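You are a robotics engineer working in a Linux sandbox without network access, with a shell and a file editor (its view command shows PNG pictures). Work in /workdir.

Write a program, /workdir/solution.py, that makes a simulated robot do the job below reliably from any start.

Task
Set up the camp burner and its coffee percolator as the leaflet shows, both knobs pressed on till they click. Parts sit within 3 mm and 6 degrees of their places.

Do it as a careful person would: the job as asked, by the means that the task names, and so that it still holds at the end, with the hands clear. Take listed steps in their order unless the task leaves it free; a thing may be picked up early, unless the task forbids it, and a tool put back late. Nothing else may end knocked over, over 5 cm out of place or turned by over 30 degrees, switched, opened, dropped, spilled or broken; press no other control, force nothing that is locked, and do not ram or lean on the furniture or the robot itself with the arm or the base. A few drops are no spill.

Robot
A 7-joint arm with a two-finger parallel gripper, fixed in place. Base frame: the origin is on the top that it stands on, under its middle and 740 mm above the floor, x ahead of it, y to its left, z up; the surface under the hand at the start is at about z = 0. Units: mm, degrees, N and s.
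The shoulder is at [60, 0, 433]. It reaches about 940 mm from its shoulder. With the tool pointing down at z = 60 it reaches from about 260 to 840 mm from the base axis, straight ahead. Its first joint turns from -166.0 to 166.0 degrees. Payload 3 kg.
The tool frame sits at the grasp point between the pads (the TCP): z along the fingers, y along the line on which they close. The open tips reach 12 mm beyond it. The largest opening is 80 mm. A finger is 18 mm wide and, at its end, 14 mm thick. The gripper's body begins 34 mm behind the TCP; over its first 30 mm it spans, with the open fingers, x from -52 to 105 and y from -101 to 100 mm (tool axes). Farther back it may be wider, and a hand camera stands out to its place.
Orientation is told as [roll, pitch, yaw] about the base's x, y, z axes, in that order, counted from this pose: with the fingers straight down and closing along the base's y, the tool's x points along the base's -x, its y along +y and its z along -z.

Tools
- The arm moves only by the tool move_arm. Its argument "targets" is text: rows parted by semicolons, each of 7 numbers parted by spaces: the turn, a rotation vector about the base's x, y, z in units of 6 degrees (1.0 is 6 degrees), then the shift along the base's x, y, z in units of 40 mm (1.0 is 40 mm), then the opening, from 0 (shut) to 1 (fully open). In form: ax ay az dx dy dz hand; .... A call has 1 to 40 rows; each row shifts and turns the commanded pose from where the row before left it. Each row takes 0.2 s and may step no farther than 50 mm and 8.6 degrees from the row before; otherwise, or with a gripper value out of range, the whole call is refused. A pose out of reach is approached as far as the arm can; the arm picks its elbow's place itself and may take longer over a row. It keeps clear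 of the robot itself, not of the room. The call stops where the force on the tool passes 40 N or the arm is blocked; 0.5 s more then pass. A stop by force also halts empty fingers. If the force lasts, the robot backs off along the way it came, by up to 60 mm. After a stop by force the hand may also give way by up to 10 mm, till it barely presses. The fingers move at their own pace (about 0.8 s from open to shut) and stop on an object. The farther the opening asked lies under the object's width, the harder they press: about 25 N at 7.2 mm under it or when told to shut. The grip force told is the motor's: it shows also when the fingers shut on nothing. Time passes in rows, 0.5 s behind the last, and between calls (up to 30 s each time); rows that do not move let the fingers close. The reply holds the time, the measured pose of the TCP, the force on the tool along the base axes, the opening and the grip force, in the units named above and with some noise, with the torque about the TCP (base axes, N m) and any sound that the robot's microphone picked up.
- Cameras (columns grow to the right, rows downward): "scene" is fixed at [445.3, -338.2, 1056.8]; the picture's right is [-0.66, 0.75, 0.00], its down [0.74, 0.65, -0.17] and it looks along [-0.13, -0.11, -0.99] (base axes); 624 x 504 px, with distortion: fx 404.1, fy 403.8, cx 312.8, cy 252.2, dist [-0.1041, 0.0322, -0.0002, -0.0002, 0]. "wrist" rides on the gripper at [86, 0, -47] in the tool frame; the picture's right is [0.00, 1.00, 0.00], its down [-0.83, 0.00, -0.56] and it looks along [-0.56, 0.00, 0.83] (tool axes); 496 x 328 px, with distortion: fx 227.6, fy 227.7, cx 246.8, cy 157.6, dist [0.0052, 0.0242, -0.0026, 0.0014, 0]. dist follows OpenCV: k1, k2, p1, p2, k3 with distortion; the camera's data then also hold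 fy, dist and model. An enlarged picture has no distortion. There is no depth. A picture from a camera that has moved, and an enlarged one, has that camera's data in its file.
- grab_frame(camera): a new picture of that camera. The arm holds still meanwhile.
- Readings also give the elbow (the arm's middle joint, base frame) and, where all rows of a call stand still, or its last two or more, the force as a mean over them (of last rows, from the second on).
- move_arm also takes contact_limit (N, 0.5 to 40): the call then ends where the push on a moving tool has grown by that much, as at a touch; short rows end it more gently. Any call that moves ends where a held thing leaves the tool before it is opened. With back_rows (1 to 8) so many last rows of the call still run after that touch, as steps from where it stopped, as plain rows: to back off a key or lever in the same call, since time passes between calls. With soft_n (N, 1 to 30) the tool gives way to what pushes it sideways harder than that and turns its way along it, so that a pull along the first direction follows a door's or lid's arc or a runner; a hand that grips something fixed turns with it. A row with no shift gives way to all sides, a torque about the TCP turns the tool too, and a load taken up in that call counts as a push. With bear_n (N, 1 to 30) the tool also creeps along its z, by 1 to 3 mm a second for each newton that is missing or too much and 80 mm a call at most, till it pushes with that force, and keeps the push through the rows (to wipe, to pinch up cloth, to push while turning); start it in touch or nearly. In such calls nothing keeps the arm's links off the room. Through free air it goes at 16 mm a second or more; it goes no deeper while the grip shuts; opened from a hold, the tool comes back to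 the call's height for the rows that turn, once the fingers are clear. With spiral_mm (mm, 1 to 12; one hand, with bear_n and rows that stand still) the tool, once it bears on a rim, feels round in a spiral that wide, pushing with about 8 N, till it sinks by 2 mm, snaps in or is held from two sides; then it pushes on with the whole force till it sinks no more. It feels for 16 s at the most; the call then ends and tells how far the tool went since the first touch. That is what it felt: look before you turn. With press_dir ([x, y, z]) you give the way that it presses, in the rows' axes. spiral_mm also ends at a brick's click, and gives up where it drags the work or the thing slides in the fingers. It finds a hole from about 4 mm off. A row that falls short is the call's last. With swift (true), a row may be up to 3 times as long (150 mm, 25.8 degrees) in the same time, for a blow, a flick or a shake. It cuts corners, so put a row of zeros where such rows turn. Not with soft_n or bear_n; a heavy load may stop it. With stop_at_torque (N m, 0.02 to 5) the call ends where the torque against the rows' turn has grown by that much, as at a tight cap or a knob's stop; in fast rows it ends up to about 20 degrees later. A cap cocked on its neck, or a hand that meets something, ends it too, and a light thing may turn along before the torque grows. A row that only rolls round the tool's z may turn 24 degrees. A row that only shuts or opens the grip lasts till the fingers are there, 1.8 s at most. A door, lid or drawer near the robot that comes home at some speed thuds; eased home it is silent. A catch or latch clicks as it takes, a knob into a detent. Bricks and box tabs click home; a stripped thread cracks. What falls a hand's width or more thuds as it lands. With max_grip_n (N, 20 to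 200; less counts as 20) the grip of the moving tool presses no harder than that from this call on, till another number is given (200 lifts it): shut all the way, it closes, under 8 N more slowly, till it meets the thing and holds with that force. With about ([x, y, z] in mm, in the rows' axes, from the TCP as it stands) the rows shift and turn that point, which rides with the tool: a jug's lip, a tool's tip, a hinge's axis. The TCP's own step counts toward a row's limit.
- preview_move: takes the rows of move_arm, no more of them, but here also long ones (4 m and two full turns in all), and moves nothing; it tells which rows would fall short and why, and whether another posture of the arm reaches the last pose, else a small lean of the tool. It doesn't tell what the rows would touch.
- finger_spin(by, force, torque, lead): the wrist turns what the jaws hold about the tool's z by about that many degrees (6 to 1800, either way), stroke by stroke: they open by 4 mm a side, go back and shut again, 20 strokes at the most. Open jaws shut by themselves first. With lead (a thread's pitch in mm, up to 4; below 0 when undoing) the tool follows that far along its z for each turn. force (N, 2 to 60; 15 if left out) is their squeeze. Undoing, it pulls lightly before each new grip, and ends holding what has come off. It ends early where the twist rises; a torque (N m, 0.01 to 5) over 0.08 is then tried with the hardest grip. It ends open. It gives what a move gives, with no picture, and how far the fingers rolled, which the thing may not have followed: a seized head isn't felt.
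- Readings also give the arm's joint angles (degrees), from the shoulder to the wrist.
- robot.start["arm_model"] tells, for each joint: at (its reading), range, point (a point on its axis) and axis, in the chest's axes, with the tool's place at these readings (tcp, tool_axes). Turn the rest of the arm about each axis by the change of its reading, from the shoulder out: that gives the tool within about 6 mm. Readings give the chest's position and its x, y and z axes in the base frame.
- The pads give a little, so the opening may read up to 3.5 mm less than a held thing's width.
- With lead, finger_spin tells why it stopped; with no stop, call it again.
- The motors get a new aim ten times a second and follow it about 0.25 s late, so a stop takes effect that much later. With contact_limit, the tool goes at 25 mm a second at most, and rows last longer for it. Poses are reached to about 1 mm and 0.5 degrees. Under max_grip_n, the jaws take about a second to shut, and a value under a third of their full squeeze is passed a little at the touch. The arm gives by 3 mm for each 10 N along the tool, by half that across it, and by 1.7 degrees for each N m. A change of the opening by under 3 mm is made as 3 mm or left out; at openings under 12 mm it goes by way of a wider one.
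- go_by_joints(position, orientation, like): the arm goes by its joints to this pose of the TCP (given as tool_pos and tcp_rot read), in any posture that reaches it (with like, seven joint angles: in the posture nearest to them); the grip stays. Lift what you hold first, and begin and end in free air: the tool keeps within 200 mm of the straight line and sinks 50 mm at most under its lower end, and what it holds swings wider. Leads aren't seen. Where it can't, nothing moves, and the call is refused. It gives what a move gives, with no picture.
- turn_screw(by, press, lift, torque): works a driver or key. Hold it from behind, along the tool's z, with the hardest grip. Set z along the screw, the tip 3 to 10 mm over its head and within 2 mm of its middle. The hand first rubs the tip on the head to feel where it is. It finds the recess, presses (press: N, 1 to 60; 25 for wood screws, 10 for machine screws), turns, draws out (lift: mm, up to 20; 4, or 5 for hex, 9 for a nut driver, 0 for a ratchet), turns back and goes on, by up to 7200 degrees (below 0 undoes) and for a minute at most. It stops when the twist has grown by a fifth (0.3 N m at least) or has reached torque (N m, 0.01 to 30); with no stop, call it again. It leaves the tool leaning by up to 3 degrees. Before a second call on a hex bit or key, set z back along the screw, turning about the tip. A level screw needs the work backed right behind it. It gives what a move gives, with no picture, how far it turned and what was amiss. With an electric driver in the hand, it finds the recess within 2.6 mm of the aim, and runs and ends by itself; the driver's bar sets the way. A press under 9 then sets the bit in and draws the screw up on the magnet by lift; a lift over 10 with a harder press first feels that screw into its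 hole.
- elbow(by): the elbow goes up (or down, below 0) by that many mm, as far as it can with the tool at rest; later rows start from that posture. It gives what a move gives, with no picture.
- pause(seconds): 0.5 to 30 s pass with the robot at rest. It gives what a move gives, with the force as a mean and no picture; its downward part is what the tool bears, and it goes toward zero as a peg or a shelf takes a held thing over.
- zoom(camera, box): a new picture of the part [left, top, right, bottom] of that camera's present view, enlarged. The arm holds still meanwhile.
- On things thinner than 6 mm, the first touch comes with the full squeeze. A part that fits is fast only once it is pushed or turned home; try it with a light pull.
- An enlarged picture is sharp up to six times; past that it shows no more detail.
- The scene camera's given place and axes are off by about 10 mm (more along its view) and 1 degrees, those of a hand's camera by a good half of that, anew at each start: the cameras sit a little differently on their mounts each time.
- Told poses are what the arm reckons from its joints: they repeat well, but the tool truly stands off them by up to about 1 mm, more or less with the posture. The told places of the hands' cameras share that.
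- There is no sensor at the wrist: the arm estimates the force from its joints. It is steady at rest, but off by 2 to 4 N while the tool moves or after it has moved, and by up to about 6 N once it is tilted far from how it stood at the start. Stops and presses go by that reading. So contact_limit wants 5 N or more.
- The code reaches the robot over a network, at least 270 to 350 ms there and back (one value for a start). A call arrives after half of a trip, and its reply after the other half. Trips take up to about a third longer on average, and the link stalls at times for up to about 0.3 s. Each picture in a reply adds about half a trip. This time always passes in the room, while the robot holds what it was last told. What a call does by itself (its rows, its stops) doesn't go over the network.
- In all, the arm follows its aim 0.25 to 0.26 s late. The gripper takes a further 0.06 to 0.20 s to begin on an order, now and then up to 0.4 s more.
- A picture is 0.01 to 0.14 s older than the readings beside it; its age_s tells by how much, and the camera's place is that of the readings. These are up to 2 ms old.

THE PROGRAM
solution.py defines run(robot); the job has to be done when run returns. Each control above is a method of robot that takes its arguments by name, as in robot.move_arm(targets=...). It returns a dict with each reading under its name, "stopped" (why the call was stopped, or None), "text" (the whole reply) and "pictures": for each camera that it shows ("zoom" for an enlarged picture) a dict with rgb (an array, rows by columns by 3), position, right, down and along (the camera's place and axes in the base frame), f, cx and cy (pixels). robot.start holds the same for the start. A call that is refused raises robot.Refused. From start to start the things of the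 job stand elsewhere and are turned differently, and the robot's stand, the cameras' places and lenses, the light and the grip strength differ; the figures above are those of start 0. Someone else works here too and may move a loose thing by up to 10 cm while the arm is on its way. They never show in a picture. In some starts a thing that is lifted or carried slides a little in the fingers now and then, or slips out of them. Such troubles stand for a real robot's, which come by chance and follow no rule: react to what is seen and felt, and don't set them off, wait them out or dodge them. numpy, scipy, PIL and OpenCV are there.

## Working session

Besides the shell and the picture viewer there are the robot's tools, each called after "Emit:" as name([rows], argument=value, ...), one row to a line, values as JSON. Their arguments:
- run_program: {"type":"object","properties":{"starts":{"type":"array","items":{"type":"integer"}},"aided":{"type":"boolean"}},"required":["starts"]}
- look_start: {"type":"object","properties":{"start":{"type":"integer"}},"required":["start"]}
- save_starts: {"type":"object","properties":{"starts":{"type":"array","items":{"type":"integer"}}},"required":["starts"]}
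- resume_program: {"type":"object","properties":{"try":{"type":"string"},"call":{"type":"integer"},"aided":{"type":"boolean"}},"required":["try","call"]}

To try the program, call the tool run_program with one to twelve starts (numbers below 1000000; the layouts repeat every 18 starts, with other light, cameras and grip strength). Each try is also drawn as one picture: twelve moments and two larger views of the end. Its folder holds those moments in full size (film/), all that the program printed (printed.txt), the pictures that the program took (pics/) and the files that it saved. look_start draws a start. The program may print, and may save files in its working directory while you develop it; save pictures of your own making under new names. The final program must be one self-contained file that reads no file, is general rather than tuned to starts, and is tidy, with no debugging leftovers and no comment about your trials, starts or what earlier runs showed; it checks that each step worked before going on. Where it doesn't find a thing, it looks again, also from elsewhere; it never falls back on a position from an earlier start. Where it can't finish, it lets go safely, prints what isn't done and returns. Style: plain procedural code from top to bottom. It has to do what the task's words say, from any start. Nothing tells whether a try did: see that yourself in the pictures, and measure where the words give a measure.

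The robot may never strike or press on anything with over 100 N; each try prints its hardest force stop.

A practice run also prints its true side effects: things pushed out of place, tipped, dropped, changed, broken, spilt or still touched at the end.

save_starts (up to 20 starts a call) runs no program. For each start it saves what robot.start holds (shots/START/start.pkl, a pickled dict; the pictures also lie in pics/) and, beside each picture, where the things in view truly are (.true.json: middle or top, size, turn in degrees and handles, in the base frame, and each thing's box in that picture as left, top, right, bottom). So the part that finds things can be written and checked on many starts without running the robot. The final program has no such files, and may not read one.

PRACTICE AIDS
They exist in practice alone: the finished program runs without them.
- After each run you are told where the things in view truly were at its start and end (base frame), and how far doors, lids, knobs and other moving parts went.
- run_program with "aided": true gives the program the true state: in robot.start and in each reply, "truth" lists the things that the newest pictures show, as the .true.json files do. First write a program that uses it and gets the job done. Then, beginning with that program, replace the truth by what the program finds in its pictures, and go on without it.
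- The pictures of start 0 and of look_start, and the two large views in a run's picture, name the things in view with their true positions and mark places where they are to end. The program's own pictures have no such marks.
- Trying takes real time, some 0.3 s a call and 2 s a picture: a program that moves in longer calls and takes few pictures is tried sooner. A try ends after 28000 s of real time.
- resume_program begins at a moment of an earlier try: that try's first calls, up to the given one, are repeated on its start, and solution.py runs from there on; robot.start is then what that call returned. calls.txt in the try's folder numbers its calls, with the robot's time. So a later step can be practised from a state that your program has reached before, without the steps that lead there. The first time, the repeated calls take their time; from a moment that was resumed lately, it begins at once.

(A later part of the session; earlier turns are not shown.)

```bash
cd /workdir && cat src/f_job.py | head -520
```

```text
# ---------------------------------------------------------------- taking a part

# Where a part is held: its width there, then the heights of the pads' middle, of the lowest place for the
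# fingertips and of the top of what they press on.
HOLDS = {'gas knob': (28, 10, 1.5, 14), 'burner head': (48, 24, 14, 26), 'burner cap': (50, 11.5, 1.5, 13.7),
         'support': (4, 42, 20, 54), 'pot': (3.5, 111, 90, 120), 'pump stem': (7, 111, 90, 120),
         'basket': (14, 34, 10, 36), 'spreader plate': (17, 12, 3.7, 12), 'lid': (26, 20, 11, 22),
         'lid knob': (35, 9, 1.5, 15), 'knobbed lid': (35, 19, 11.5, 25)}
# Where a part that has fallen over is held: its width there, how far that is off its axis, and between which heights.
SIDE_HOLDS = {'gas knob': (28, 0, 0, 14), 'burner head': (48, 0, 16, 26), 'burner cap': (50, 0, 6, 13.7),
              'support': (16, 0, 20, 29), 'pot': (3.5, 41.7, 100, 120), 'pump stem': (7, 0, 72, 95),
              'basket': (70, 0, 0, 38), 'spreader plate': (70, 0, 0, 2.5), 'lid': (3.4, 37.3, 0, 6),
              'lid knob': (35, 0, 0, 15), 'knobbed lid': (3.4, 37.3, 0, 6)}
# Where a part goes, in the leaflet's order: what takes it, its pose on that, and how high over that pose it
# is clear of everything and begins to be guided.
SEATS = {'gas knob': ('burner', VALVE @ shift(z=26), 10, 10),
         'burner head': ('burner', shift(z=35), 13, 13),
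         'burner cap': ('burner head', shift(z=20), 6, 6),
         **{f'support {index + 1}': ('burner', slot @ shift(z=34), 14, 14) for index, slot in enumerate(SLOTS)},
         'pot': ('burner', shift(z=78), 10, 0),
         'pump stem': ('pot', shift(z=4), 116, 6),
         'basket': ('pump stem', shift(z=65), 55, 55),
         'spreader plate': ('basket', shift(z=38), 17, 17),
         'lid': ('pot', shift(z=114), 10, 10),
         'lid knob': ('lid', shift(z=10), 12, 12)}
STEPS = list(SEATS)
SEATS['knobbed lid'] = SEATS['lid']
KNOBS = {'gas knob': 16, 'lid knob': 26}
# Ways to hold a part: the hand's pitch, then how far the pads stay back from its axis or, if it has fallen, the yaw.
STYLES = [(0, 0), (10, 0), (20, 0), (30, 0), (38, 0), (46, 0), (-10, 0), (-20, 0), (38, 6), (47, 7)]
SIDE_STYLES = [(pitch, yaw) for pitch in (-23, -12, 0, 15, 30, 38, 45) for yaw in (0, 180)]
NOTHING = np.zeros((0, 3))
# How far a thing that stands on its seat may be off: mm along, then degrees about the base's axes.
ON_THE_LEVEL = [2, 2, 0.3, 0.1, 0.1, 2]


def seat_of(name):
    return S.things[SEATS[name][0]] @ SEATS[name][1]


def assembly():
    """Points on what has been put together so far."""
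    return np.vstack([skin_of(name, S.things[name]) for name in S.built])


def spins(name):
    """The turns about its own axis that make no difference to a part."""
    return np.array([turn(z=yaw) for yaw in range(0, 360, 360 if kind(name) in KEYED else 15)])


def fallen(name):
    """Whether a part has fallen over; one in the hand counts as it lay."""
    return tilt(S.things[name]) > 26


def width_of(name):
    """How wide a part is where it is held; a support on its edge is held by its faces as ever."""
    by_the_sides = fallen(name) and not (name in HOLDERS and abs(S.things[name][2, 0]) > 0.5)
    return (SIDE_HOLDS if by_the_sides else HOLDS)[kind(name)][0]


def gap_for(name):
    """How far the jaws are opened round a part."""
    spare = 6 if name in HOLDERS and fallen(name) else 8 if name == 'basket' or S.tight else 13
    return min(width_of(name) + spare, 80)


def way_off(name, tools):
    """The direction in which the hand at each pose draws off a part."""
    return -tools[..., :3, 2] if fallen(name) else np.broadcast_to(S.things[name][:3, 2], tools.shape[:-2] + (3,))


def top_holds(name, pitch, back):
    """Tool poses that hold a standing part in one of the styles, and points along what the pads are to press on."""
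    _, middle, lowest, top = HOLDS[kind(name)]
    height = max(middle, lowest + 8.8 * np.cos(np.radians(pitch)) + 9 * abs(np.sin(np.radians(pitch))))
    hand = shift(x=back) @ DOWN @ turn(y=pitch) @ shift(z=-3.2)
    if name == 'pot':
        holds = [turn(z=angle + side) @ shift(y=41.7, z=height) @ turn(x=2) @ turn(z=yaw) @ hand
                 for angle in range(-45, 46, 15) for side in (0, 180) for yaw in (0, 180)]
    else:
        holds = [shift(z=height) @ turn(z=yaw) @ hand
                 for yaw in range(0, 360, 180 if kind(name) in KEYED else 5 if S.tight else 15)]
    return S.things[name] @ holds, apply(S.things[name], lattice([0], [0], np.arange(top - 0.25, 0, -0.5)))


def side_holds(name, pitch, yaw):
    """The like for a fallen part: the jaws close level and square to its axis, the hand turned either way."""
    pose, (_, offset, low, high) = S.things[name], SIDE_HOLDS[kind(name)]
    axis = apply(pose, lattice([0], [0], np.arange(low + 0.25, high, 0.5)))
    frame = shift(*axis.mean(0)) @ turn(z=np.degrees(np.arctan2(pose[1, 2], pose[0, 2])) + yaw)
    tools = [frame @ turn(z=more) @ shift(y=side) @ DOWN @ turn(y=pitch) @ shift(z=-3.2)
             for more in range(0, 360, 15 if tilt(pose) > 168 else 360) for side in {offset, -offset}]
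    return np.array(tools), axis + [0, 0, 1.2]


def wood_near(view, name):
    """Points of the boards' top round a part."""
    (x, y, _), steps = middle_of(name, S.things[name]), np.arange(-90, 91, 2)
    points = lattice(steps + x, steps + y, [BOARD])
    wooden = sample(view, painted(view, 'board') & ~covered(view), points).reshape(len(steps), -1)
    return points[cv2.morphologyEx(wooden.astype(np.uint8), cv2.MORPH_OPEN, np.ones((3, 3))).ravel() > 0]


def raised_clear(name, tools, axis, skin, wood):
    """Tool poses raised until the fingers clear a part and the ground, and how many mm of the axis the pads span."""
    up, width = np.array([0, 0, 1]) if fallen(name) else S.things[name][:3, 2], gap_for(name)
    raises = np.full(len(tools), 99.0)
    for height in np.arange(0, 14, 0.5) if fallen(name) else np.arange(10.0):
        left = np.flatnonzero(raises > height)
        raised = shifted(tools[left], height * up)
        lowest = tip_height(raised, width)
        clear = (lowest > 1) & (hand_room(raised, width, skin) > 1)
        low = clear & (lowest < BOARD + 1)
        clear[low] = hand_room(raised[low], width, wood) > 1
        raises[left[clear]] = height
    tools = shifted(tools, np.outer(raises, up))
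    x, _, z = np.array([apply(np.linalg.inv(tool), axis) for tool in tools]).T
    return tools, 0.5 * ((np.abs(x) < 9) & (z > -5.5) & (z < 12)).sum(0)


def work_costs(tools, way_up, width, near, far, wood=None):
    """The cost of coming along a straight way to each tool pose; near are points that may come closer than the far ones."""
    way_up, costs = np.broadcast_to(way_up, (len(tools), 3)), np.full(len(tools), np.inf)
    joints, miss = solve(tools)
    upper, upper_miss = solve(shifted(tools, way_up), joints)
    floor = floor_room(tools, wood)
    able = np.flatnonzero((miss < 0.5) & (upper_miss < 0.5) & (floor > 6))
    if len(able):
        way = [shifted(tools[able], way_up[able] * share)
               for share in np.linspace(0, 1, int(np.linalg.norm(way_up[0]) / 25) + 2)]
        far = far[cKDTree(tools[able, :3, 3]).query(far)[0] < 330]
        close = hand_room(way[0], width, near)
        room = np.min([hand_room(poses, width, far) for poses in way]
                      + [floor[able], arm_room(joints[able]), (4 * close + 4) * (close > 0.5)], 0)
        costs[able] = np.where(room > (2.5 if S.tight else 6),
                               strain(joints[able]) + strain(upper[able]) + 25 / np.maximum(room, 1), np.inf)
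    return costs


def landings(name, grip, place):
    """Poses in which to let go of a fallen part over a place, and costs for how it leans and drops from them."""
    poses = on_the_ground(name, np.array([DOWN @ turn(y=pitch) @ grip for pitch in range(-70, 86, 5)]))
    poses = shifted(poses, [place[2, 3] * np.eye(3)[2] - middle_of(name, pose) * [1, 1, 0] for pose in poses])
    tools = poses @ np.linalg.inv(grip)
    drops = np.maximum(7 - floor_room(tools), place[2, 3] + 1 - tip_height(tools, gap_for(name))).clip(0)
    costs = tilt(poses) / 25 + drops / 15 + 6 * sum(tilt(poses) > limit for limit in RESTS[kind(name)].values())
    best = [index for index in np.argsort(costs) if drops[index] < 60][:6]
    goals = [shift(*place[:2, 3], drops[index]) @ turn(z=yaw) @ poses[index] for index in best for yaw in range(0, 360, 20)]
    return np.array(goals), np.repeat(costs[best], 18)


def best_placing(name, grip, places, ignored=()):
    """The cost and the pose of the best way to set a part, which sits so in the hand, on one of the places."""
    on_the_seat = places[0][2, 3] > 20
    if fallen(name) and not on_the_seat:
        goals, costs = map(np.concatenate, zip(*(landings(name, grip, place) for place in places)))
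    else:
        goals, costs = np.vstack([place @ spins(name) for place in places]), 0
    tools, around = goals @ np.linalg.inv(grip), (gap_for(name), assembly(), obstacles([name, *S.built, *ignored]))
    costs = costs + work_costs(tools, (0, 0, SEATS[name][2] + 30 if on_the_seat else 35), *around)
    if fallen(name):
        able = np.flatnonzero(np.isfinite(costs))
        costs[able] += 0.1 * work_costs(tools[able], 40 * way_off(name, tools[able]), *around) if len(able) else 0
    return costs.min(), goals[costs.argmin()]


def plan_holds(name, places, wood, ignored=()):
    """The holds that let the arm both take a part and set it down on one of the places, the best first."""
    pose, options = S.things[name], []
    fine_skin = apply(pose, surface(SHAPES[kind(name)], 2.5))
    for style in SIDE_STYLES if fallen(name) else STYLES:
        tools, axis = (side_holds if fallen(name) else top_holds)(name, *style)
        tools, spans = raised_clear(name, tools, axis, fine_skin, wood)
        costs = work_costs(tools, 35 * way_off(name, tools), gap_for(name), skin_of(name, pose),
                           obstacles([name, *ignored]), wood if fallen(name) else None)
        costs += np.where(spans > (2 if fallen(name) else 4), 0.3 * np.maximum(10 - spans, 0), np.inf)
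        if not fallen(name):
            costs += (style[0] / (22 if style[0] > 0 else 12)) ** 2 + style[1] / 5
        costs += 0.1 * np.linalg.norm(solve(tools)[0] - S.joints, axis=1)
        placing = None
        for index in np.flatnonzero(np.isfinite(costs)):
            hold = np.linalg.inv(pose) @ tools[index]
            if placing is None or kind(name) in KEYED:
                placing = best_placing(name, np.linalg.inv(hold), places, ignored)
            options.append(SimpleNamespace(cost=costs[index] + placing[0], key=(*style, int(index)), hold=hold,
                                           goal=placing[1]))
    return sorted((option for option in options if np.isfinite(option.cost)), key=lambda option: option.cost)


def holding():
    """Whether the jaws are as far apart as the held part is wide."""
    width = width_of(S.held)
    return max(1.5, width - 4) < S.width < width + 3


def in_reach(goal):
    return 'fall short' not in S.robot.preview_move(targets=as_rows([goal]))['text']


def approach(goals, limit=7.0):
    """Moves gently through poses, each time allowing for what the arm stands off its aim; False at a touch."""
    return all(feel(moved(goal, difference(S.tool, S.aim)), limit, 4) for goal in goals)


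def let_go(name, pose):
    """Opens the jaws, draws the hand off a part and notes where that is now."""
    S.held = None
    set_opening(gap_for(name))
    if fallen(name):
        glide(S.aim @ shift(z=-40), 4)
    rise(45)
    S.things[name] = pose


def short_of(name, hold, gap):
    """The tool pose so many mm before a hold."""
    tool = S.things[name] @ hold
    return shift(*gap * way_off(name, tool)) @ tool


def grasp(name, hold):
    """Goes down to a part, shuts the jaws on it and lifts it; False if it isn't in the hand then."""
    pose, flat = S.things[name], name in HOLDERS and fallen(name)
    glide(short_of(name, hold, 30))
    if not approach([short_of(name, hold, 16), shift(z=-3 * flat) @ pose @ hold], 6):
        rise(0.7)
    slack = difference(np.eye(4), np.linalg.inv(S.tool) @ pose @ hold)
    note('down', slack.round(1))  #dev
    if np.abs(slack).max() >= 3:
        let_go(name, pose)
        return False
    set_opening(0)
    S.held, S.grip = name, moved(np.eye(4), slack * [1, 0, 1, 0, 1, 0]) @ np.linalg.inv(hold)
    note('shut', S.width)  #dev
    if holding() and rise(35) and holding():
        note('lifted', S.width)  #dev
        return True
    note('GRASP FAILED', S.width)  #dev
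    let_go(name, pose)
    lose(name, middle_of(name, pose))
    return False


def take(name, places, wood):
    """Picks a part up so that it can be set down on one of the places; False if that failed."""
    refused = set()
    for _ in range(8):
        options = [option for option in plan_holds(name, places, wood) if option.key not in refused]
        if not options:
            return False
        best, pose = options[0], S.things[name]
        note('hold', name, 'cost %.1f' % best.cost, best.key, 'of', len(options), 'lean %.0f' % tilt(best.goal) * int(fallen(name)))  #dev
        S.opening = gap_for(name)
        if not travel(short_of(name, best.hold, 35)) or not in_reach(pose @ best.hold):
            refused.add(best.key)
        elif not look_again(name):
            rise(60)
            return False
        elif np.abs(difference(pose, S.things[name])).max() < 4:
            return grasp(name, best.hold)
    return False


# ---------------------------------------------------------------- putting a part aside

def free_spots(view, name, busy):
    """Level places near a part where it would keep out of the way of the hand at the busy poses."""
    pose, radius, steps = S.things[name], RADII[kind(name)], np.arange(-300, 301, 15)
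    places = lattice(steps + pose[0, 3], steps + pose[1, 3], [0])
    places = places[S.tabletop.find_simplex(places[:, :2]) >= 0]
    under = places[:, None] + np.vstack([circle(radius + 8, 4, 8), circle(radius / 2, 4, 8)])
    seen = sample(view, ~covered(view), under)
    wood = (sample(view, painted(view, 'board'), under) & seen).sum(1) / np.maximum(seen.sum(1), 1)
    places[:, 2] = BOARD * wood.round()
    level = (seen.mean(1) > 0.4) & (np.abs(wood - 0.5) > 0.47) & inside(view, project(view, under)[0]).all(1)
    others, spots = cKDTree(obstacles([name])), []
    for place in places[level]:
        spot = shift(*place) @ turn(z=heading(pose))
        skin = skin_of(name, spot)[::3]
        gap, reach = others.query(skin)[0].min(), np.linalg.norm(place - S.base)
        if gap > 14 and others.query(place + [0, 0, 15])[0] > radius and hand_room(busy, 60, skin).min(initial=99) > 20:
            away = min(np.linalg.norm(place - S.middle), 230)
            spots.append((abs(reach - 500) / 150 + 60 / min(gap, 60) - away / 40, spot))
    chosen = []
    for _, spot in sorted(spots, key=lambda entry: entry[0]):
        if len(chosen) < (12 if fallen(name) else 6) and all(distance(spot, other) > 40 for other in chosen):
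            chosen.append(spot)
    return chosen


def put_down(places):
    """Sets the held part down by touch on the best of the places; False if it is still in the hand.

    A part that lay on its side is let go as nearly upright as may be, and one that has slipped out is noted as lost.
    """
    name, was_fallen = S.held, fallen(S.held)
    cost, goal = best_placing(name, S.grip, places)
    tool = goal @ np.linalg.inv(S.grip)
    note('put down', name, goal[:3, 3].round(), cost, 'lean %.0f low %.0f' % (tilt(goal), skin_of(name, goal)[:, 2].min()))  #dev
    if holding() and np.isfinite(cost) and travel(shift(z=35) @ tool) and holding():
        depth = min(11, floor_room(tool[None])[0] - 3) if was_fallen else 11
        approach([shift(z=18) @ tool, shift(z=-depth) @ tool])
        let_go(name, S.tool @ S.grip)
        if was_fallen:
            lose(name, np.append(middle_of(name, goal)[:2], BOARD + CENTRES[kind(name)][2]))
    elif not holding():
        note('LOST', name)  #dev
        S.held, below = None, middle_of(name, S.tool @ S.grip)[:2]
        over_its_seat = np.linalg.norm(below - seat_of(name)[:2, 3]) < 30 if SEATS[name][0] in S.built else False
        lose(name, middle_of(name, seat_of(name)) if over_its_seat else np.append(below, BOARD + CENTRES[kind(name)][2]))
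    return not S.held


def set_aside(name, busy, waiting):
    """Moves a part to a free spot for the sake of the waiting ones; False if that couldn't be done."""
    places = fetch(name, busy, waiting)
    return places is not None and put_down(places) and inspect(name) is not None


def make_room(name, places, wood, busy, waiting):
    """Moves what keeps the hand from taking a part to the places, or else the part itself; False if nothing helps."""
    loose = [other for other in STEPS
             if other in S.things and other not in (name, *waiting, *S.built, *HOLDERS)]
    for ignored in [[other] for other in loose] + [loose] if loose and len(waiting) < 3 else []:
        for option in plan_holds(name, places, wood, ignored)[:1]:
            hand = np.array([S.things[name], option.goal]) @ option.hold
            blocker = min(ignored, key=lambda other: hand_room(hand, 60, skin_of(other, S.things[other])).min())
            note('blocker', blocker)  #dev
            if set_aside(blocker, [*busy, *hand], [*waiting, name]) or not {name, *loose} <= set(S.things):
                return True
            if S.held:
                return False
    return not waiting and (name not in HOLDERS or fallen(name)) and set_aside(name, [], [name])


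def push_free(name, wood):
    """Pushes a part that can't be held where it lies toward open ground; False if there is no way to."""
    skin, middle, far = skin_of(name, S.things[name]), middle_of(name, S.things[name]), obstacles([name])
    ground = skin[:, 2].min()
    in_the_way, options = cKDTree(np.vstack([far, wood - [0, 0, 4]] if ground < 5 else [far])), []
    for angle in range(0, 360, 15):
        way = turn(z=angle)[:3, 0]
        gaps = [min(in_the_way.query(skin[::2] + length * way)[0].min(), 35) for length in (0, 10, 20, 30, 40)]
        tips = shift(*middle[:2], ground + 3) @ shift(*way * (((skin - middle) @ way).min() - 15))
        if min(gaps[1:]) < min(gaps[0] - 1, 8) or S.tabletop.find_simplex((middle + 40 * way)[:2]) < 0:
            continue
        for yaw, pitch in ((0, 0), (0, -15), (180, 0), (180, 15), (180, 30)):
            start = tips @ turn(z=angle + yaw) @ DOWN @ turn(y=pitch) @ shift(x=0, z=-12 - 9 * abs(np.tan(np.radians(pitch))))
            tools = np.array([shift(*length * way) @ start for length in (0, 23, 46)])
            tools[:, 2, 3] += (BOARD - min(ground, BOARD)) * (hand_room(tools, 0, wood).min() < 2)
            if hand_room(tools[:1], 0, skin)[0] > 1.5:
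                cost = work_costs(tools, (0, 0, 50), 0, NOTHING, far).max() - gaps[-1] / 4
                options += [(cost, tools, way)] * int(np.isfinite(cost))
    S.opening = 0.0
    for _, tools, way in sorted(options, key=lambda entry: entry[0])[:3]:
        note('PUSH', name, way.round(1), len(options))  #dev
        if travel(shift(z=50) @ tools[0]):
            if approach([shift(z=20) @ tools[0], tools[0]], 6):
                feel(tools[-1])
                glide(shift(*-8 * way) @ S.aim, 3)
            rise(60)
            lose(name, middle + 40 * way)
            return True
    return False


def fetch(name, busy=(), waiting=()):
    """Picks a part up for its seat or, if others wait for that, for a free spot; returns those places or None."""
    for _ in range(8):
        view = inspect(name)
        if view is None:
            break
        places = free_spots(view, name, np.reshape(busy, (-1, 4, 4))) if waiting else [seat_of(name)]
        if not places:
            break
        wood = wood_near(view, name)
        if plan_holds(name, places, wood):
            if take(name, places, wood):
                return places
        elif not make_room(name, places, wood, busy, waiting):
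            if S.held or waiting or S.tight and not (name in S.things and push_free(name, wood)):
                break
            S.tight = True
    return None


# ---------------------------------------------------------------- seating a part

def measure_held():
    """Updates how the part sits in the hand, which is as before unless a picture shows that it has slid.

    A support held by its faces shows only its edge, so a slide of it has to be felt instead.
    """
    name = S.held
    view = close_up(skin_of(name, S.tool @ S.grip), 12)
    axes = view.tool[:3, :3][:, [0, 2, 1]]
    found, quality, _ = fit([view], name, view.tool @ S.grip, [0.5, 0.5, 0.5, 0.5, 0.5, 0.7], 1.5, axes)
    starts = [view.tool @ turn(y=angle) @ S.grip for angle in (0, -3, 3, -6, 6, -10, 10, -15, 15)]
    slid, slid_quality, _ = match([view], name, starts, 8, [2, 3, 0.7, 1, 1, 4], axes)
    note('in hand', name, 'q %.2f %.2f' % (quality, slid_quality), *(difference(S.grip, np.linalg.inv(view.tool) @ pose).round(1) for pose in (found, slid)), error(name, view.tool @ S.grip))  #dev
    if slid_quality > max(0.55, quality + 0.12) and (name not in HOLDERS or fallen(name)):
        found, quality = slid, slid_quality
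    if quality > 0.35:
        S.grip = np.linalg.inv(view.tool) @ found


def carry_along(name, pose):
    """Gives a thing of the assembly a new pose, and moves those that came after it too."""
    change = pose @ np.linalg.inv(S.things[name])
    for other in S.built[S.built.index(name):]:
        S.things[other] = change @ S.things[other]


def measure_base(name):
    """Corrects the assembly's pose by the thing that takes a part, or by one below; False if none shows."""
    while name in SEATS:
        name = SEATS[name][0]
        view = close_up(skin_of(name, S.things[name]), 8)
        for reach, least in ((3, 0.45), (10, 0.55)):
            pose, quality, _ = match([view], name, [S.things[name]], reach, [1.5, 1.5, 0.5, 0.2, 0.2, 1])
            note('target', name, 'q %.2f' % quality, difference(S.things[name], pose).round(1))  #dev
            if quality > least:
                carry_along(name, pose)
                return True
    return False


def seat(name):
    """Brings the held part home on its seat and lets go; False if it didn't go home."""
    _, _, clear, guided = SEATS[name]
    nudges = lattice([2.5, -2.5, 5, -5], [0], [0]) if name in HOLDERS else circle(1.2, 0, 9)[::2]
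    for nudge in [np.zeros(3), np.zeros(3), *nudges]:
        cost, goal = best_placing(name, S.grip, [seat_of(name)])
        spin = np.linalg.inv(seat_of(name)) @ goal

        def over(height):
            return seat_of(name) @ shift(*nudge) @ spin @ shift(z=height) @ np.linalg.inv(S.grip)

        if np.isinf(cost) or not travel(over(clear + 30)) or not holding():
            return False
        measure_held()
        if not measure_base(name):
            found = find_burner(S.middle)
            if found is None:
                return False
            carry_along('burner', found[1])
            continue
        glide(over(clear + 22))
        S.clicked = False
        if approach([over(guided + 12), over(guided + 3)]):
            note('entry', difference(over(guided + 3), S.tool).round(1))  #dev
            approach([over(-2.5)])
        left = difference(over(0), S.tool)
        note('sunk', left.round(1), S.force, S.width, S.clicked)  #dev
        if not holding():
            return False
        if left[2] < max(2, guided - 6.5):
            S.built.append(name)
            let_go(name, seat_of(name) @ spin)
            return True
        if name in HOLDERS and not fallen(name) and 1.5 < left[2] - guided < 15:
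            S.grip = S.grip @ shift(z=guided - left[2])
        glide(over(clear + 30), 5)
    return False


def press(name):
    """Presses a knob with the shut fingertips, ever harder, until it clicks; False if it didn't."""
    top = S.things[name] @ shift(z=KNOBS[name])
    pitches = np.repeat([0, 10, 20], 24)
    tools = np.array([top @ turn(z=15 * index) @ DOWN @ turn(y=pitch) @ shift(z=-12) for index, pitch in enumerate(pitches)])
    costs = work_costs(shift(z=1) @ tools, np.array([0, 0, 30.0]), 0, NOTHING, obstacles(S.built))
    tool = tools[np.argmin(costs + pitches / 4 + np.linalg.norm(difference(S.tool, tools), axis=1) / 60)]
    S.opening = 0.0
    if travel(shift(z=25) @ tool) and approach([shift(z=9) @ tool]):
        for force in (12, 20, 29, 38):
            if not S.clicked:
                approach([shift(z=-20) @ tool], force)
                note('pressed', force, difference(tool, S.tool).round(1), S.force, S.clicked)  #dev
                glide(shift(z=4) @ tool, 3)
    rise(40)
    return S.clicked


def side_views(names, slope):
    """Enlarged views of things of the assembly, slanting down from three sides."""
    points = np.vstack([skin_of(name, S.things[name]) for name in names])
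    for angle in (90, 210, 330):
        if look_at(points.mean(0), 270, (S.things['burner'] @ turn(z=angle))[:3, :3] @ (1, 0, -slope)):
            yield close_up(points, 10)


def measure_pot():
    """Measures the burner and the pot on it from the sides; False if they don't show."""
    names, steps = ('burner', 'pot'), []
    for view in side_views(names, 1):
        fits = [match([view], name, [S.things[name]], reach, ON_THE_LEVEL) for name, reach in zip(names, (3, 12))]
        note('side', 'q %.2f %.2f' % (fits[0][1], fits[1][1]), difference(fits[1][0], fits[0][0] @ shift(z=78)).round(1))  #dev
        if min(quality for _, quality, _ in fits) > 0.62:
            steps.append([difference(S.things[name], pose) for name, (pose, _, _) in zip(names, fits)])
    if steps:
        for name, pose in [(name, moved(S.things[name], step)) for name, step in zip(names, np.median(steps, 0))]:
            carry_along(name, pose)
    return bool(steps)


def shows_in_place(name):
    """Whether a part shows where it is thought to be, from here or else from the sides."""
    pose = S.things[name]
    for view in chain([close_up(skin_of(name, pose), 12)], side_views([name], 2.5)):
        found, quality, _ = match([view], name, [pose], 1 if name in HOLDERS else 3, [1, 1, 0.5, 0.5, 0.5, 1])
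        note('check', name, 'q %.2f 0' % quality, difference(pose, found).round(1), error(name, found))  #dev
        if quality > 0.45:
            return True
    return False
```

```bash
cd /workdir && sed -n 520,630p src/f_job.py; cat src/e_find.py
```

```text
def sits_right(name):
    """Whether a part that was let go is on its seat, which may have moved with the pot; if not, it is noted as lost."""
    if shows_in_place(name) or 'pot' in S.built and measure_pot() and shows_in_place(name):
        return True
    S.built.remove(name)
    lose(name, middle_of(name, S.things[name]))
    return False


def install(name):
    """Takes one part from where it lies to its seat; False if that failed."""
    S.tight = False
    for _ in range(5):
        if fetch(name) is None:
            return False
        origin = S.things[name]
        if fallen(name):
            origin = shift(*middle_of(name, origin)[:2], min(skin_of(name, origin)[:, 2].min(), BOARD))
        if not seat(name):
            if not put_down([origin]):
                return False
        elif sits_right(name):
            if name not in KNOBS or S.clicked:
                return True
            if not press(name):
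                S.built.remove(name)
            elif sits_right(name):
                return True
    return False


def shift_pot(change):
    """Takes the pot by the top of its handle and lifts it over a little, watching how far it goes."""
    pot, pitches = S.things['pot'], np.array([-10, -20, -30])
    tools = np.array([pot @ shift(x=64, z=104) @ turn(x=180) @ turn(y=pitch) @ shift(z=-3.2) for pitch in pitches])
    costs = work_costs(tools, np.array([0, 0, 50.0]), 22, assembly(), obstacles(S.built)) - pitches / 8
    tool, S.opening = tools[costs.argmin()], 22.0
    note('handle', costs.round(1))  #dev
    if not np.isfinite(costs.min()) or not travel(shift(z=50) @ tool):
        return
    if approach([shift(z=20) @ tool, tool]):
        seen, quality, _ = match([close_up(skin_of('pot', pot), 10)], 'pot', [pot], 3, ON_THE_LEVEL)
        note('before %.2f' % quality, difference(pot, seen).round(1))  #dev
        goal, aim = change @ seen, change @ S.aim
        set_opening(0)
        for _ in range(3):
            for pose in (shift(z=4) @ S.aim, shift(z=4) @ aim, aim):
                glide(pose, 2)
            seen, now_quality, _ = match([close_up(skin_of('pot', goal), 10)], 'pot', [goal], 3, ON_THE_LEVEL)
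            note('drawing %.2f' % now_quality, difference(seen, goal).round(1), S.force)  #dev
            if min(quality, now_quality) < 0.45 or distance(seen, goal) < 0.6:
                break
            aim = shift(*difference(seen, goal)[:2]) @ aim
        carry_along('pot', change @ pot)
        set_opening(22)
    rise(50)


def centre_pot():
    """Brings the pot, which the later steps may have dragged, back to its place; False if it isn't seen there."""
    for leeway in (1.7, 1.8, 2, 2.5):
        if not measure_pot():
            return False
        step = difference(S.things['pot'], seat_of('pot'))
        note('POT OFF', step.round(1), error('pot', S.things['pot']), error('burner', S.things['burner']))  #dev
        if np.hypot(*step[:2]) < leeway and abs(step[5]) < 2 * leeway:
            return True
        shift_pot(seat_of('pot') @ np.linalg.inv(S.things['pot']))
    return False


def finish_off():
    """Sees to it that the pot ends in the middle of the burner, with its lid on; False if it doesn't."""
    S.things['knobbed lid'] = S.things.pop('lid')
    del S.things['lid knob']
    S.built[-2:] = ['knobbed lid']
    for _ in range(3):
        centred = centre_pot()
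        if sits_right('knobbed lid'):
            return centred
        if not install('knobbed lid'):
            break
    return False


def run(robot):
    robot = Spy(robot)  #dev
    start_up(robot)
    if not get_bearings():
        print("Not done: the burner and its leaflet weren't found.")
        return
    search()
    S.tabletop = Delaunay([pose[:2, 3] for name, pose in S.things.items() if name not in ('stand', 'robot')]
                          + list(apply(S.things['leaflet'], [(-200, 0, 0), (200, 0, 0)])[:, :2]))
    if not all(install(name) for name in STEPS):
        print('Not done:', ', '.join(name for name in STEPS if name not in S.built))
    elif not finish_off():
        print("Not done: the pot isn't seen in the middle of the burner with its lid on.")
    if S.held:
        feel(shift(z=-S.aim[2, 3]) @ S.aim)
        let_go(S.held, S.tool @ S.grip)
    rise(60)
    finish()  #dev


# ---------------------------------------------------------------- looking round

def choose(tools, costs):
    """The given tool poses that the arm can take in free air, the cheapest first."""
    joints, miss = solve(tools)
    tools, joints, costs = tools[miss < 0.5], joints[miss < 0.5], costs[miss < 0.5]
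    if not len(tools):
        return tools
    room = free_room(tools, joints)
    costs = costs + strain(joints) + 0.15 * np.linalg.norm(joints - S.joints, axis=1) + 10 / np.maximum(room, 1)
    return tools[[index for index in np.argsort(costs) if room[index] > 12]]


def look_at(target, span, toward=(0, 0, -1), side=None):
    """Points the hand camera at a place from so far, along a direction and with its picture's right to a side."""
    tools = np.array([turn(z=yaw) @ DOWN @ turn(y=pitch) for yaw in range(0, 360, 15) for pitch in (34, 22, 10, -2, -12)])
    cameras = tools @ S.mount
    tools[:, :3, 3] = target - span * cameras[:, :3, 2] - cameras[:, :3, 3]
    costs = 4 * np.linalg.norm(cameras[:, :3, 2] - unit(np.array(toward, float)), axis=1)
    if side is not None:
        costs += 2 * np.linalg.norm(cameras[:, :3, 0] - side, axis=1)
    return any(travel(tool) for tool in choose(tools, costs)[:3])


def calibrate(views):
    """Finds how the hand camera sits on its mount, and the burner's pose, from views of the burner."""
    slack = np.diag(np.square([0.3, 0.3, 0.3, 0.1, 0.1, 0.1]))
    for reach in (24, 4.5, 0):
        burner, sightings = S.things['burner'], []
        for view in views:
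            steps = np.arange(-reach, reach + 1, 1.5)
            offsets = lattice(steps, steps, steps[::3]) @ camera(view)[:3, :3].T
            start = shift(*offsets[sweep(view, 'burner', burner, offsets, 1.5).argmax()]) @ burner
            starts = [start @ turn(z=yaw) for yaw in (np.arange(-6, 6.1, 1.5) if reach else [0])]
            pose, quality, information = match([view], 'burner', starts, 1, [9, 9, 9, 0.7, 0.7, 4])
            if quality > 0.5:
                weight = np.linalg.inv(np.linalg.inv(information + 1e-6 * np.eye(6)) + slack)
                sightings.append((camera(view), pose, np.linalg.cholesky(weight).T))
        if len(sightings) < 3:
            return False

        def misfit(x):
            stands, mount = moved(burner, x[:6]), moved(np.eye(4), x[6:])
            errors = [weight @ difference(eye @ np.linalg.inv(eye @ mount) @ stands, pose)
                      for eye, pose, weight in sightings]
            return np.concatenate(errors + [stands[2, [0, 1, 3]] / [0.003, 0.003, 1], x[6:] / [15, 15, 15, 1, 1, 1]])

        x = least_squares(misfit, np.zeros(12), loss='soft_l1').x
        S.things['burner'] = upright(moved(burner, x[:6]))
        S.mount_error = S.mount_error @ moved(np.eye(4), x[6:])
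    note('mount', difference(np.eye(4), S.mount_error).round(2), 'misfit', np.abs(misfit(x)).max().round(1))  #dev
    return np.median(np.abs(misfit(x))) < 1.5


def start_up(robot):
    S.robot, S.held, S.grip, S.clicked, S.built = robot, None, None, False, ['burner']
    S.aim, S.opening, S.tight = shift(z=-1e4), 80.0, False
    S.sought, S.fallen, S.refuted = list(FINDING_ORDER), {}, []
    read_arm(robot.start)
    take_readings(robot.start)
    S.mount = np.linalg.inv(S.tool) @ told_camera(robot.start['pictures']['wrist'])
    S.mount_error = np.eye(4)


def find_burner(around):
    """Looks for the burner near a place; returns an enlarged view of it and its pose, or None."""
    for offset in [np.zeros(3), *circle(130, 0, 200)[::2]]:
        if look_at(around + offset, 460):
            for score, pose in likely_poses(snapshot(), 'burner')[:2]:
                view = close_up(skin_of('burner', pose), 25)
                pose, quality, _ = match([view], 'burner', [pose @ turn(z=yaw) for yaw in (0, -4, 4)], 6, [9, 9, 9, 1, 1, 4])
                note('burner %.2f %.2f' % (score, likeness(view, 'burner', pose, quality)))  #dev
                if likeness(view, 'burner', pose, quality) > 0.55:
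                    return view, upright(pose)
    return None


def get_bearings():
    """Finds the burner and the leaflet, and gauges the hand camera on the way; False if that fails."""
    scene = told_camera(S.robot.start['pictures']['scene'])
    S.middle = scene[:3, 3] - scene[:3, 2] * scene[2, 3] / scene[2, 2]
    glide(shift(z=max(0, 390 - S.tool[2, 3])) @ S.tool, 20)
    found = find_burner(S.middle)
    if found is None:
        return False
    views, burner, overviews = [found[0]], found[1], []
    S.things['burner'], S.middle = burner, burner[:3, 3] * [1, 1, 0]
    for side in (1, -1):
        if look_at(S.middle, 460, side=side * burner[:3, 1]):
            overviews.append(snapshot())
            views.append(close_up(skin_of('burner', burner), 25))
            break
    for angle in range(0, 720, 100):
        side = (burner @ turn(z=angle))[:3, 1]
        if look_at(apply(burner, (0, 0, 48)), 235, side=side):
            views.append(close_up(skin_of('burner', burner), 25))
        if len(views) >= 5 and calibrate(views):
            break
    else:
        return False
    S.middle = S.things['burner'][:3, 3] * [1, 1, 0]
    for side in (1, -1, 1):
        score, pose = leaflet_pose(overviews or [snapshot()])
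        note('leaflet %.2f' % score)  #dev
        if score > 0.125:
            break
        if look_at(S.middle, 520, side=side * burner[:3, 1]):
            overviews.append(snapshot())
    S.things['leaflet'] = pose
    return score > 0.08


FINDING_ORDER = ('pot', 'lid', 'full rack', 'gas knob', 'lid knob', 'burner head', 'basket', 'spreader plate',
                 'pump stem', 'burner cap')
# Places to look from, along the row of things and toward the leaflet.
STATIONS = [(230, 0, 0), (-230, 0, 0), (0, 0, 0), (310, -70, 0), (-310, -70, 0), (160, -110, 0), (-160, -110, 0),
            (290, 70, 0), (-290, 70, 0)]


def remember(name, pose):
    if name == 'full rack':
        S.things.update({support: pose @ holder for support, holder in HOLDERS.items()})
    S.things[name.replace('full ', '')] = pose
    S.sought.remove(name)
    S.fallen.pop(name, None)


def lose(name, middle):
    """Forgets a part's pose, and notes the place near which it may now lie any way up."""
    note('LOSE', name, middle.round())  #dev
    S.things.pop(name, None)
    S.sought.append(name)
    S.fallen[name] = middle
    S.refuted = [middle_of('rack', S.things['rack'] @ RING)] if name == 'lid knob' else []


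def recognise(view, name, pose, least):
    """Adds a thing to the known ones if an enlarged view shows it near a pose."""
    pose, score = measure_loose(view, name, pose)
    note('  seen', name, '%.2f' % score, error(name, pose))  #dev
    if score > least:
        remember(name, pose)


def locate(name, middle):
    """Looks at a place from three sides, and adds a fallen part to the known things if it lies there."""
    if name not in S.sought or any(np.linalg.norm(middle - other) < 12 for other in S.refuted):
        return
    size = SIZES[kind(name)]
    views = [close_up(middle + (size + 18) * np.vstack([np.eye(3), -np.eye(3)]), 0) for angle in (0, 120, 240)
             if look_at(middle, 230 + 1.3 * size, turn(z=angle)[:3, :3] @ (1, 0, -1.8))]
    pose, score = measure_any_way(views, name, middle) if len(views) > 1 else (np.eye(4), 0)
    note('located', name, '%.2f' % score, middle.round(), error(name, pose))  #dev
    if score > 0.45 and all(np.linalg.norm(middle_of(name, pose) - other) > 8 for other in S.refuted[:name == 'lid knob']):
        remember(name, pose)
    elif len(S.sought) == 1:
        S.refuted.append(middle)


def scan(view, least=0.55, hopeful=0.33):
    """Looks more closely at the places of a wide view where a sought thing may be."""
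    sightings = []
    for name in list(S.sought):
        for score, pose in likely_poses(view, name)[:3]:
            if score > hopeful and name in S.sought:
                note(' zoom for', name, '%.2f' % score)  #dev
                near = close_up(skin_of(name, pose), 75 if name == 'full rack' else 30)
                if name in S.fallen:
                    middle = middle_of(name, pose)
                    sightings += [(name, middle)] * int(measure_any_way([near], name, middle)[1] > least - 0.15)
                else:
                    for _, pose in [(score, pose)] if name == 'full rack' else likely_poses(near, name)[:1]:
                        recognise(near, name, pose, least)
    for name, middle in sightings:
        locate(name, middle)


def search():
    """Looks where parts have fallen, then from place to place, until every part is known.

    In the last round, a part that is still missing may lie any way up.
    """
    row = shift(*S.middle) @ turn(z=heading(S.things['leaflet']))
    for name, middle in list(S.fallen.items()):
        if name in S.sought and look_at(middle * [1, 1, 0], 380):
            scan(snapshot())
        locate(name, middle)
    for least, hopeful, span in ((0.57, 0.42, 420), (0.5, 0.3, 350), (0.5, 0.3, 480)):
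        for place in apply(row, STATIONS):
            if S.sought and look_at(place * [1, 1, 0], span):
                scan(snapshot(), least, hopeful)
        if span == 350:
            S.fallen = {name: S.fallen.get(name, S.middle) for name in S.sought if name != 'full rack'}


def look_again(name, least=0.45):
    """Measures a loose part anew in an enlarged view, or forgets it if it has gone from its place."""
    known = S.things[name]
    pose, score = measure_loose(close_up(skin_of(name, known), 15), name, known)
    note('look', name, '%.2f' % score, error(name, pose))  #dev
    if score > least * (0.6 if name in HOLDERS or astray(known) else 1):
        S.things[name] = pose
    else:
        lose(name, middle_of(name, known))
    return name in S.things


def review(view):
    """Checks that the loose parts in a wide view are still in their places."""
    for name in SEATS:
        if name in S.things and name not in S.built and share_in_sight(view, name, S.things[name]) > 0.9:
            pose, quality, _ = fit([view], name, S.things[name], [2, 2, 1, 1, 1, 1], 3)
            if likeness(view, name, pose, quality) < 0.3:
                look_again(name, 0.35)


def inspect(name):
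    """Looks down on a part and its neighbours, and searches for what has gone; returns the view, or None."""
    for _ in range(3):
        if name not in S.things:
            search()
        if name not in S.things or not any(look_at(S.things[name][:3, 3], span) for span in (330, 400)):
            return None
        view, known = snapshot(), set(S.things)
        review(view)
        if name in S.things:
            look_again(name)
        gone = known - set(S.things)
        scan(view)
        if not gone:
            break
        search()
    return view if name in S.things else None
```

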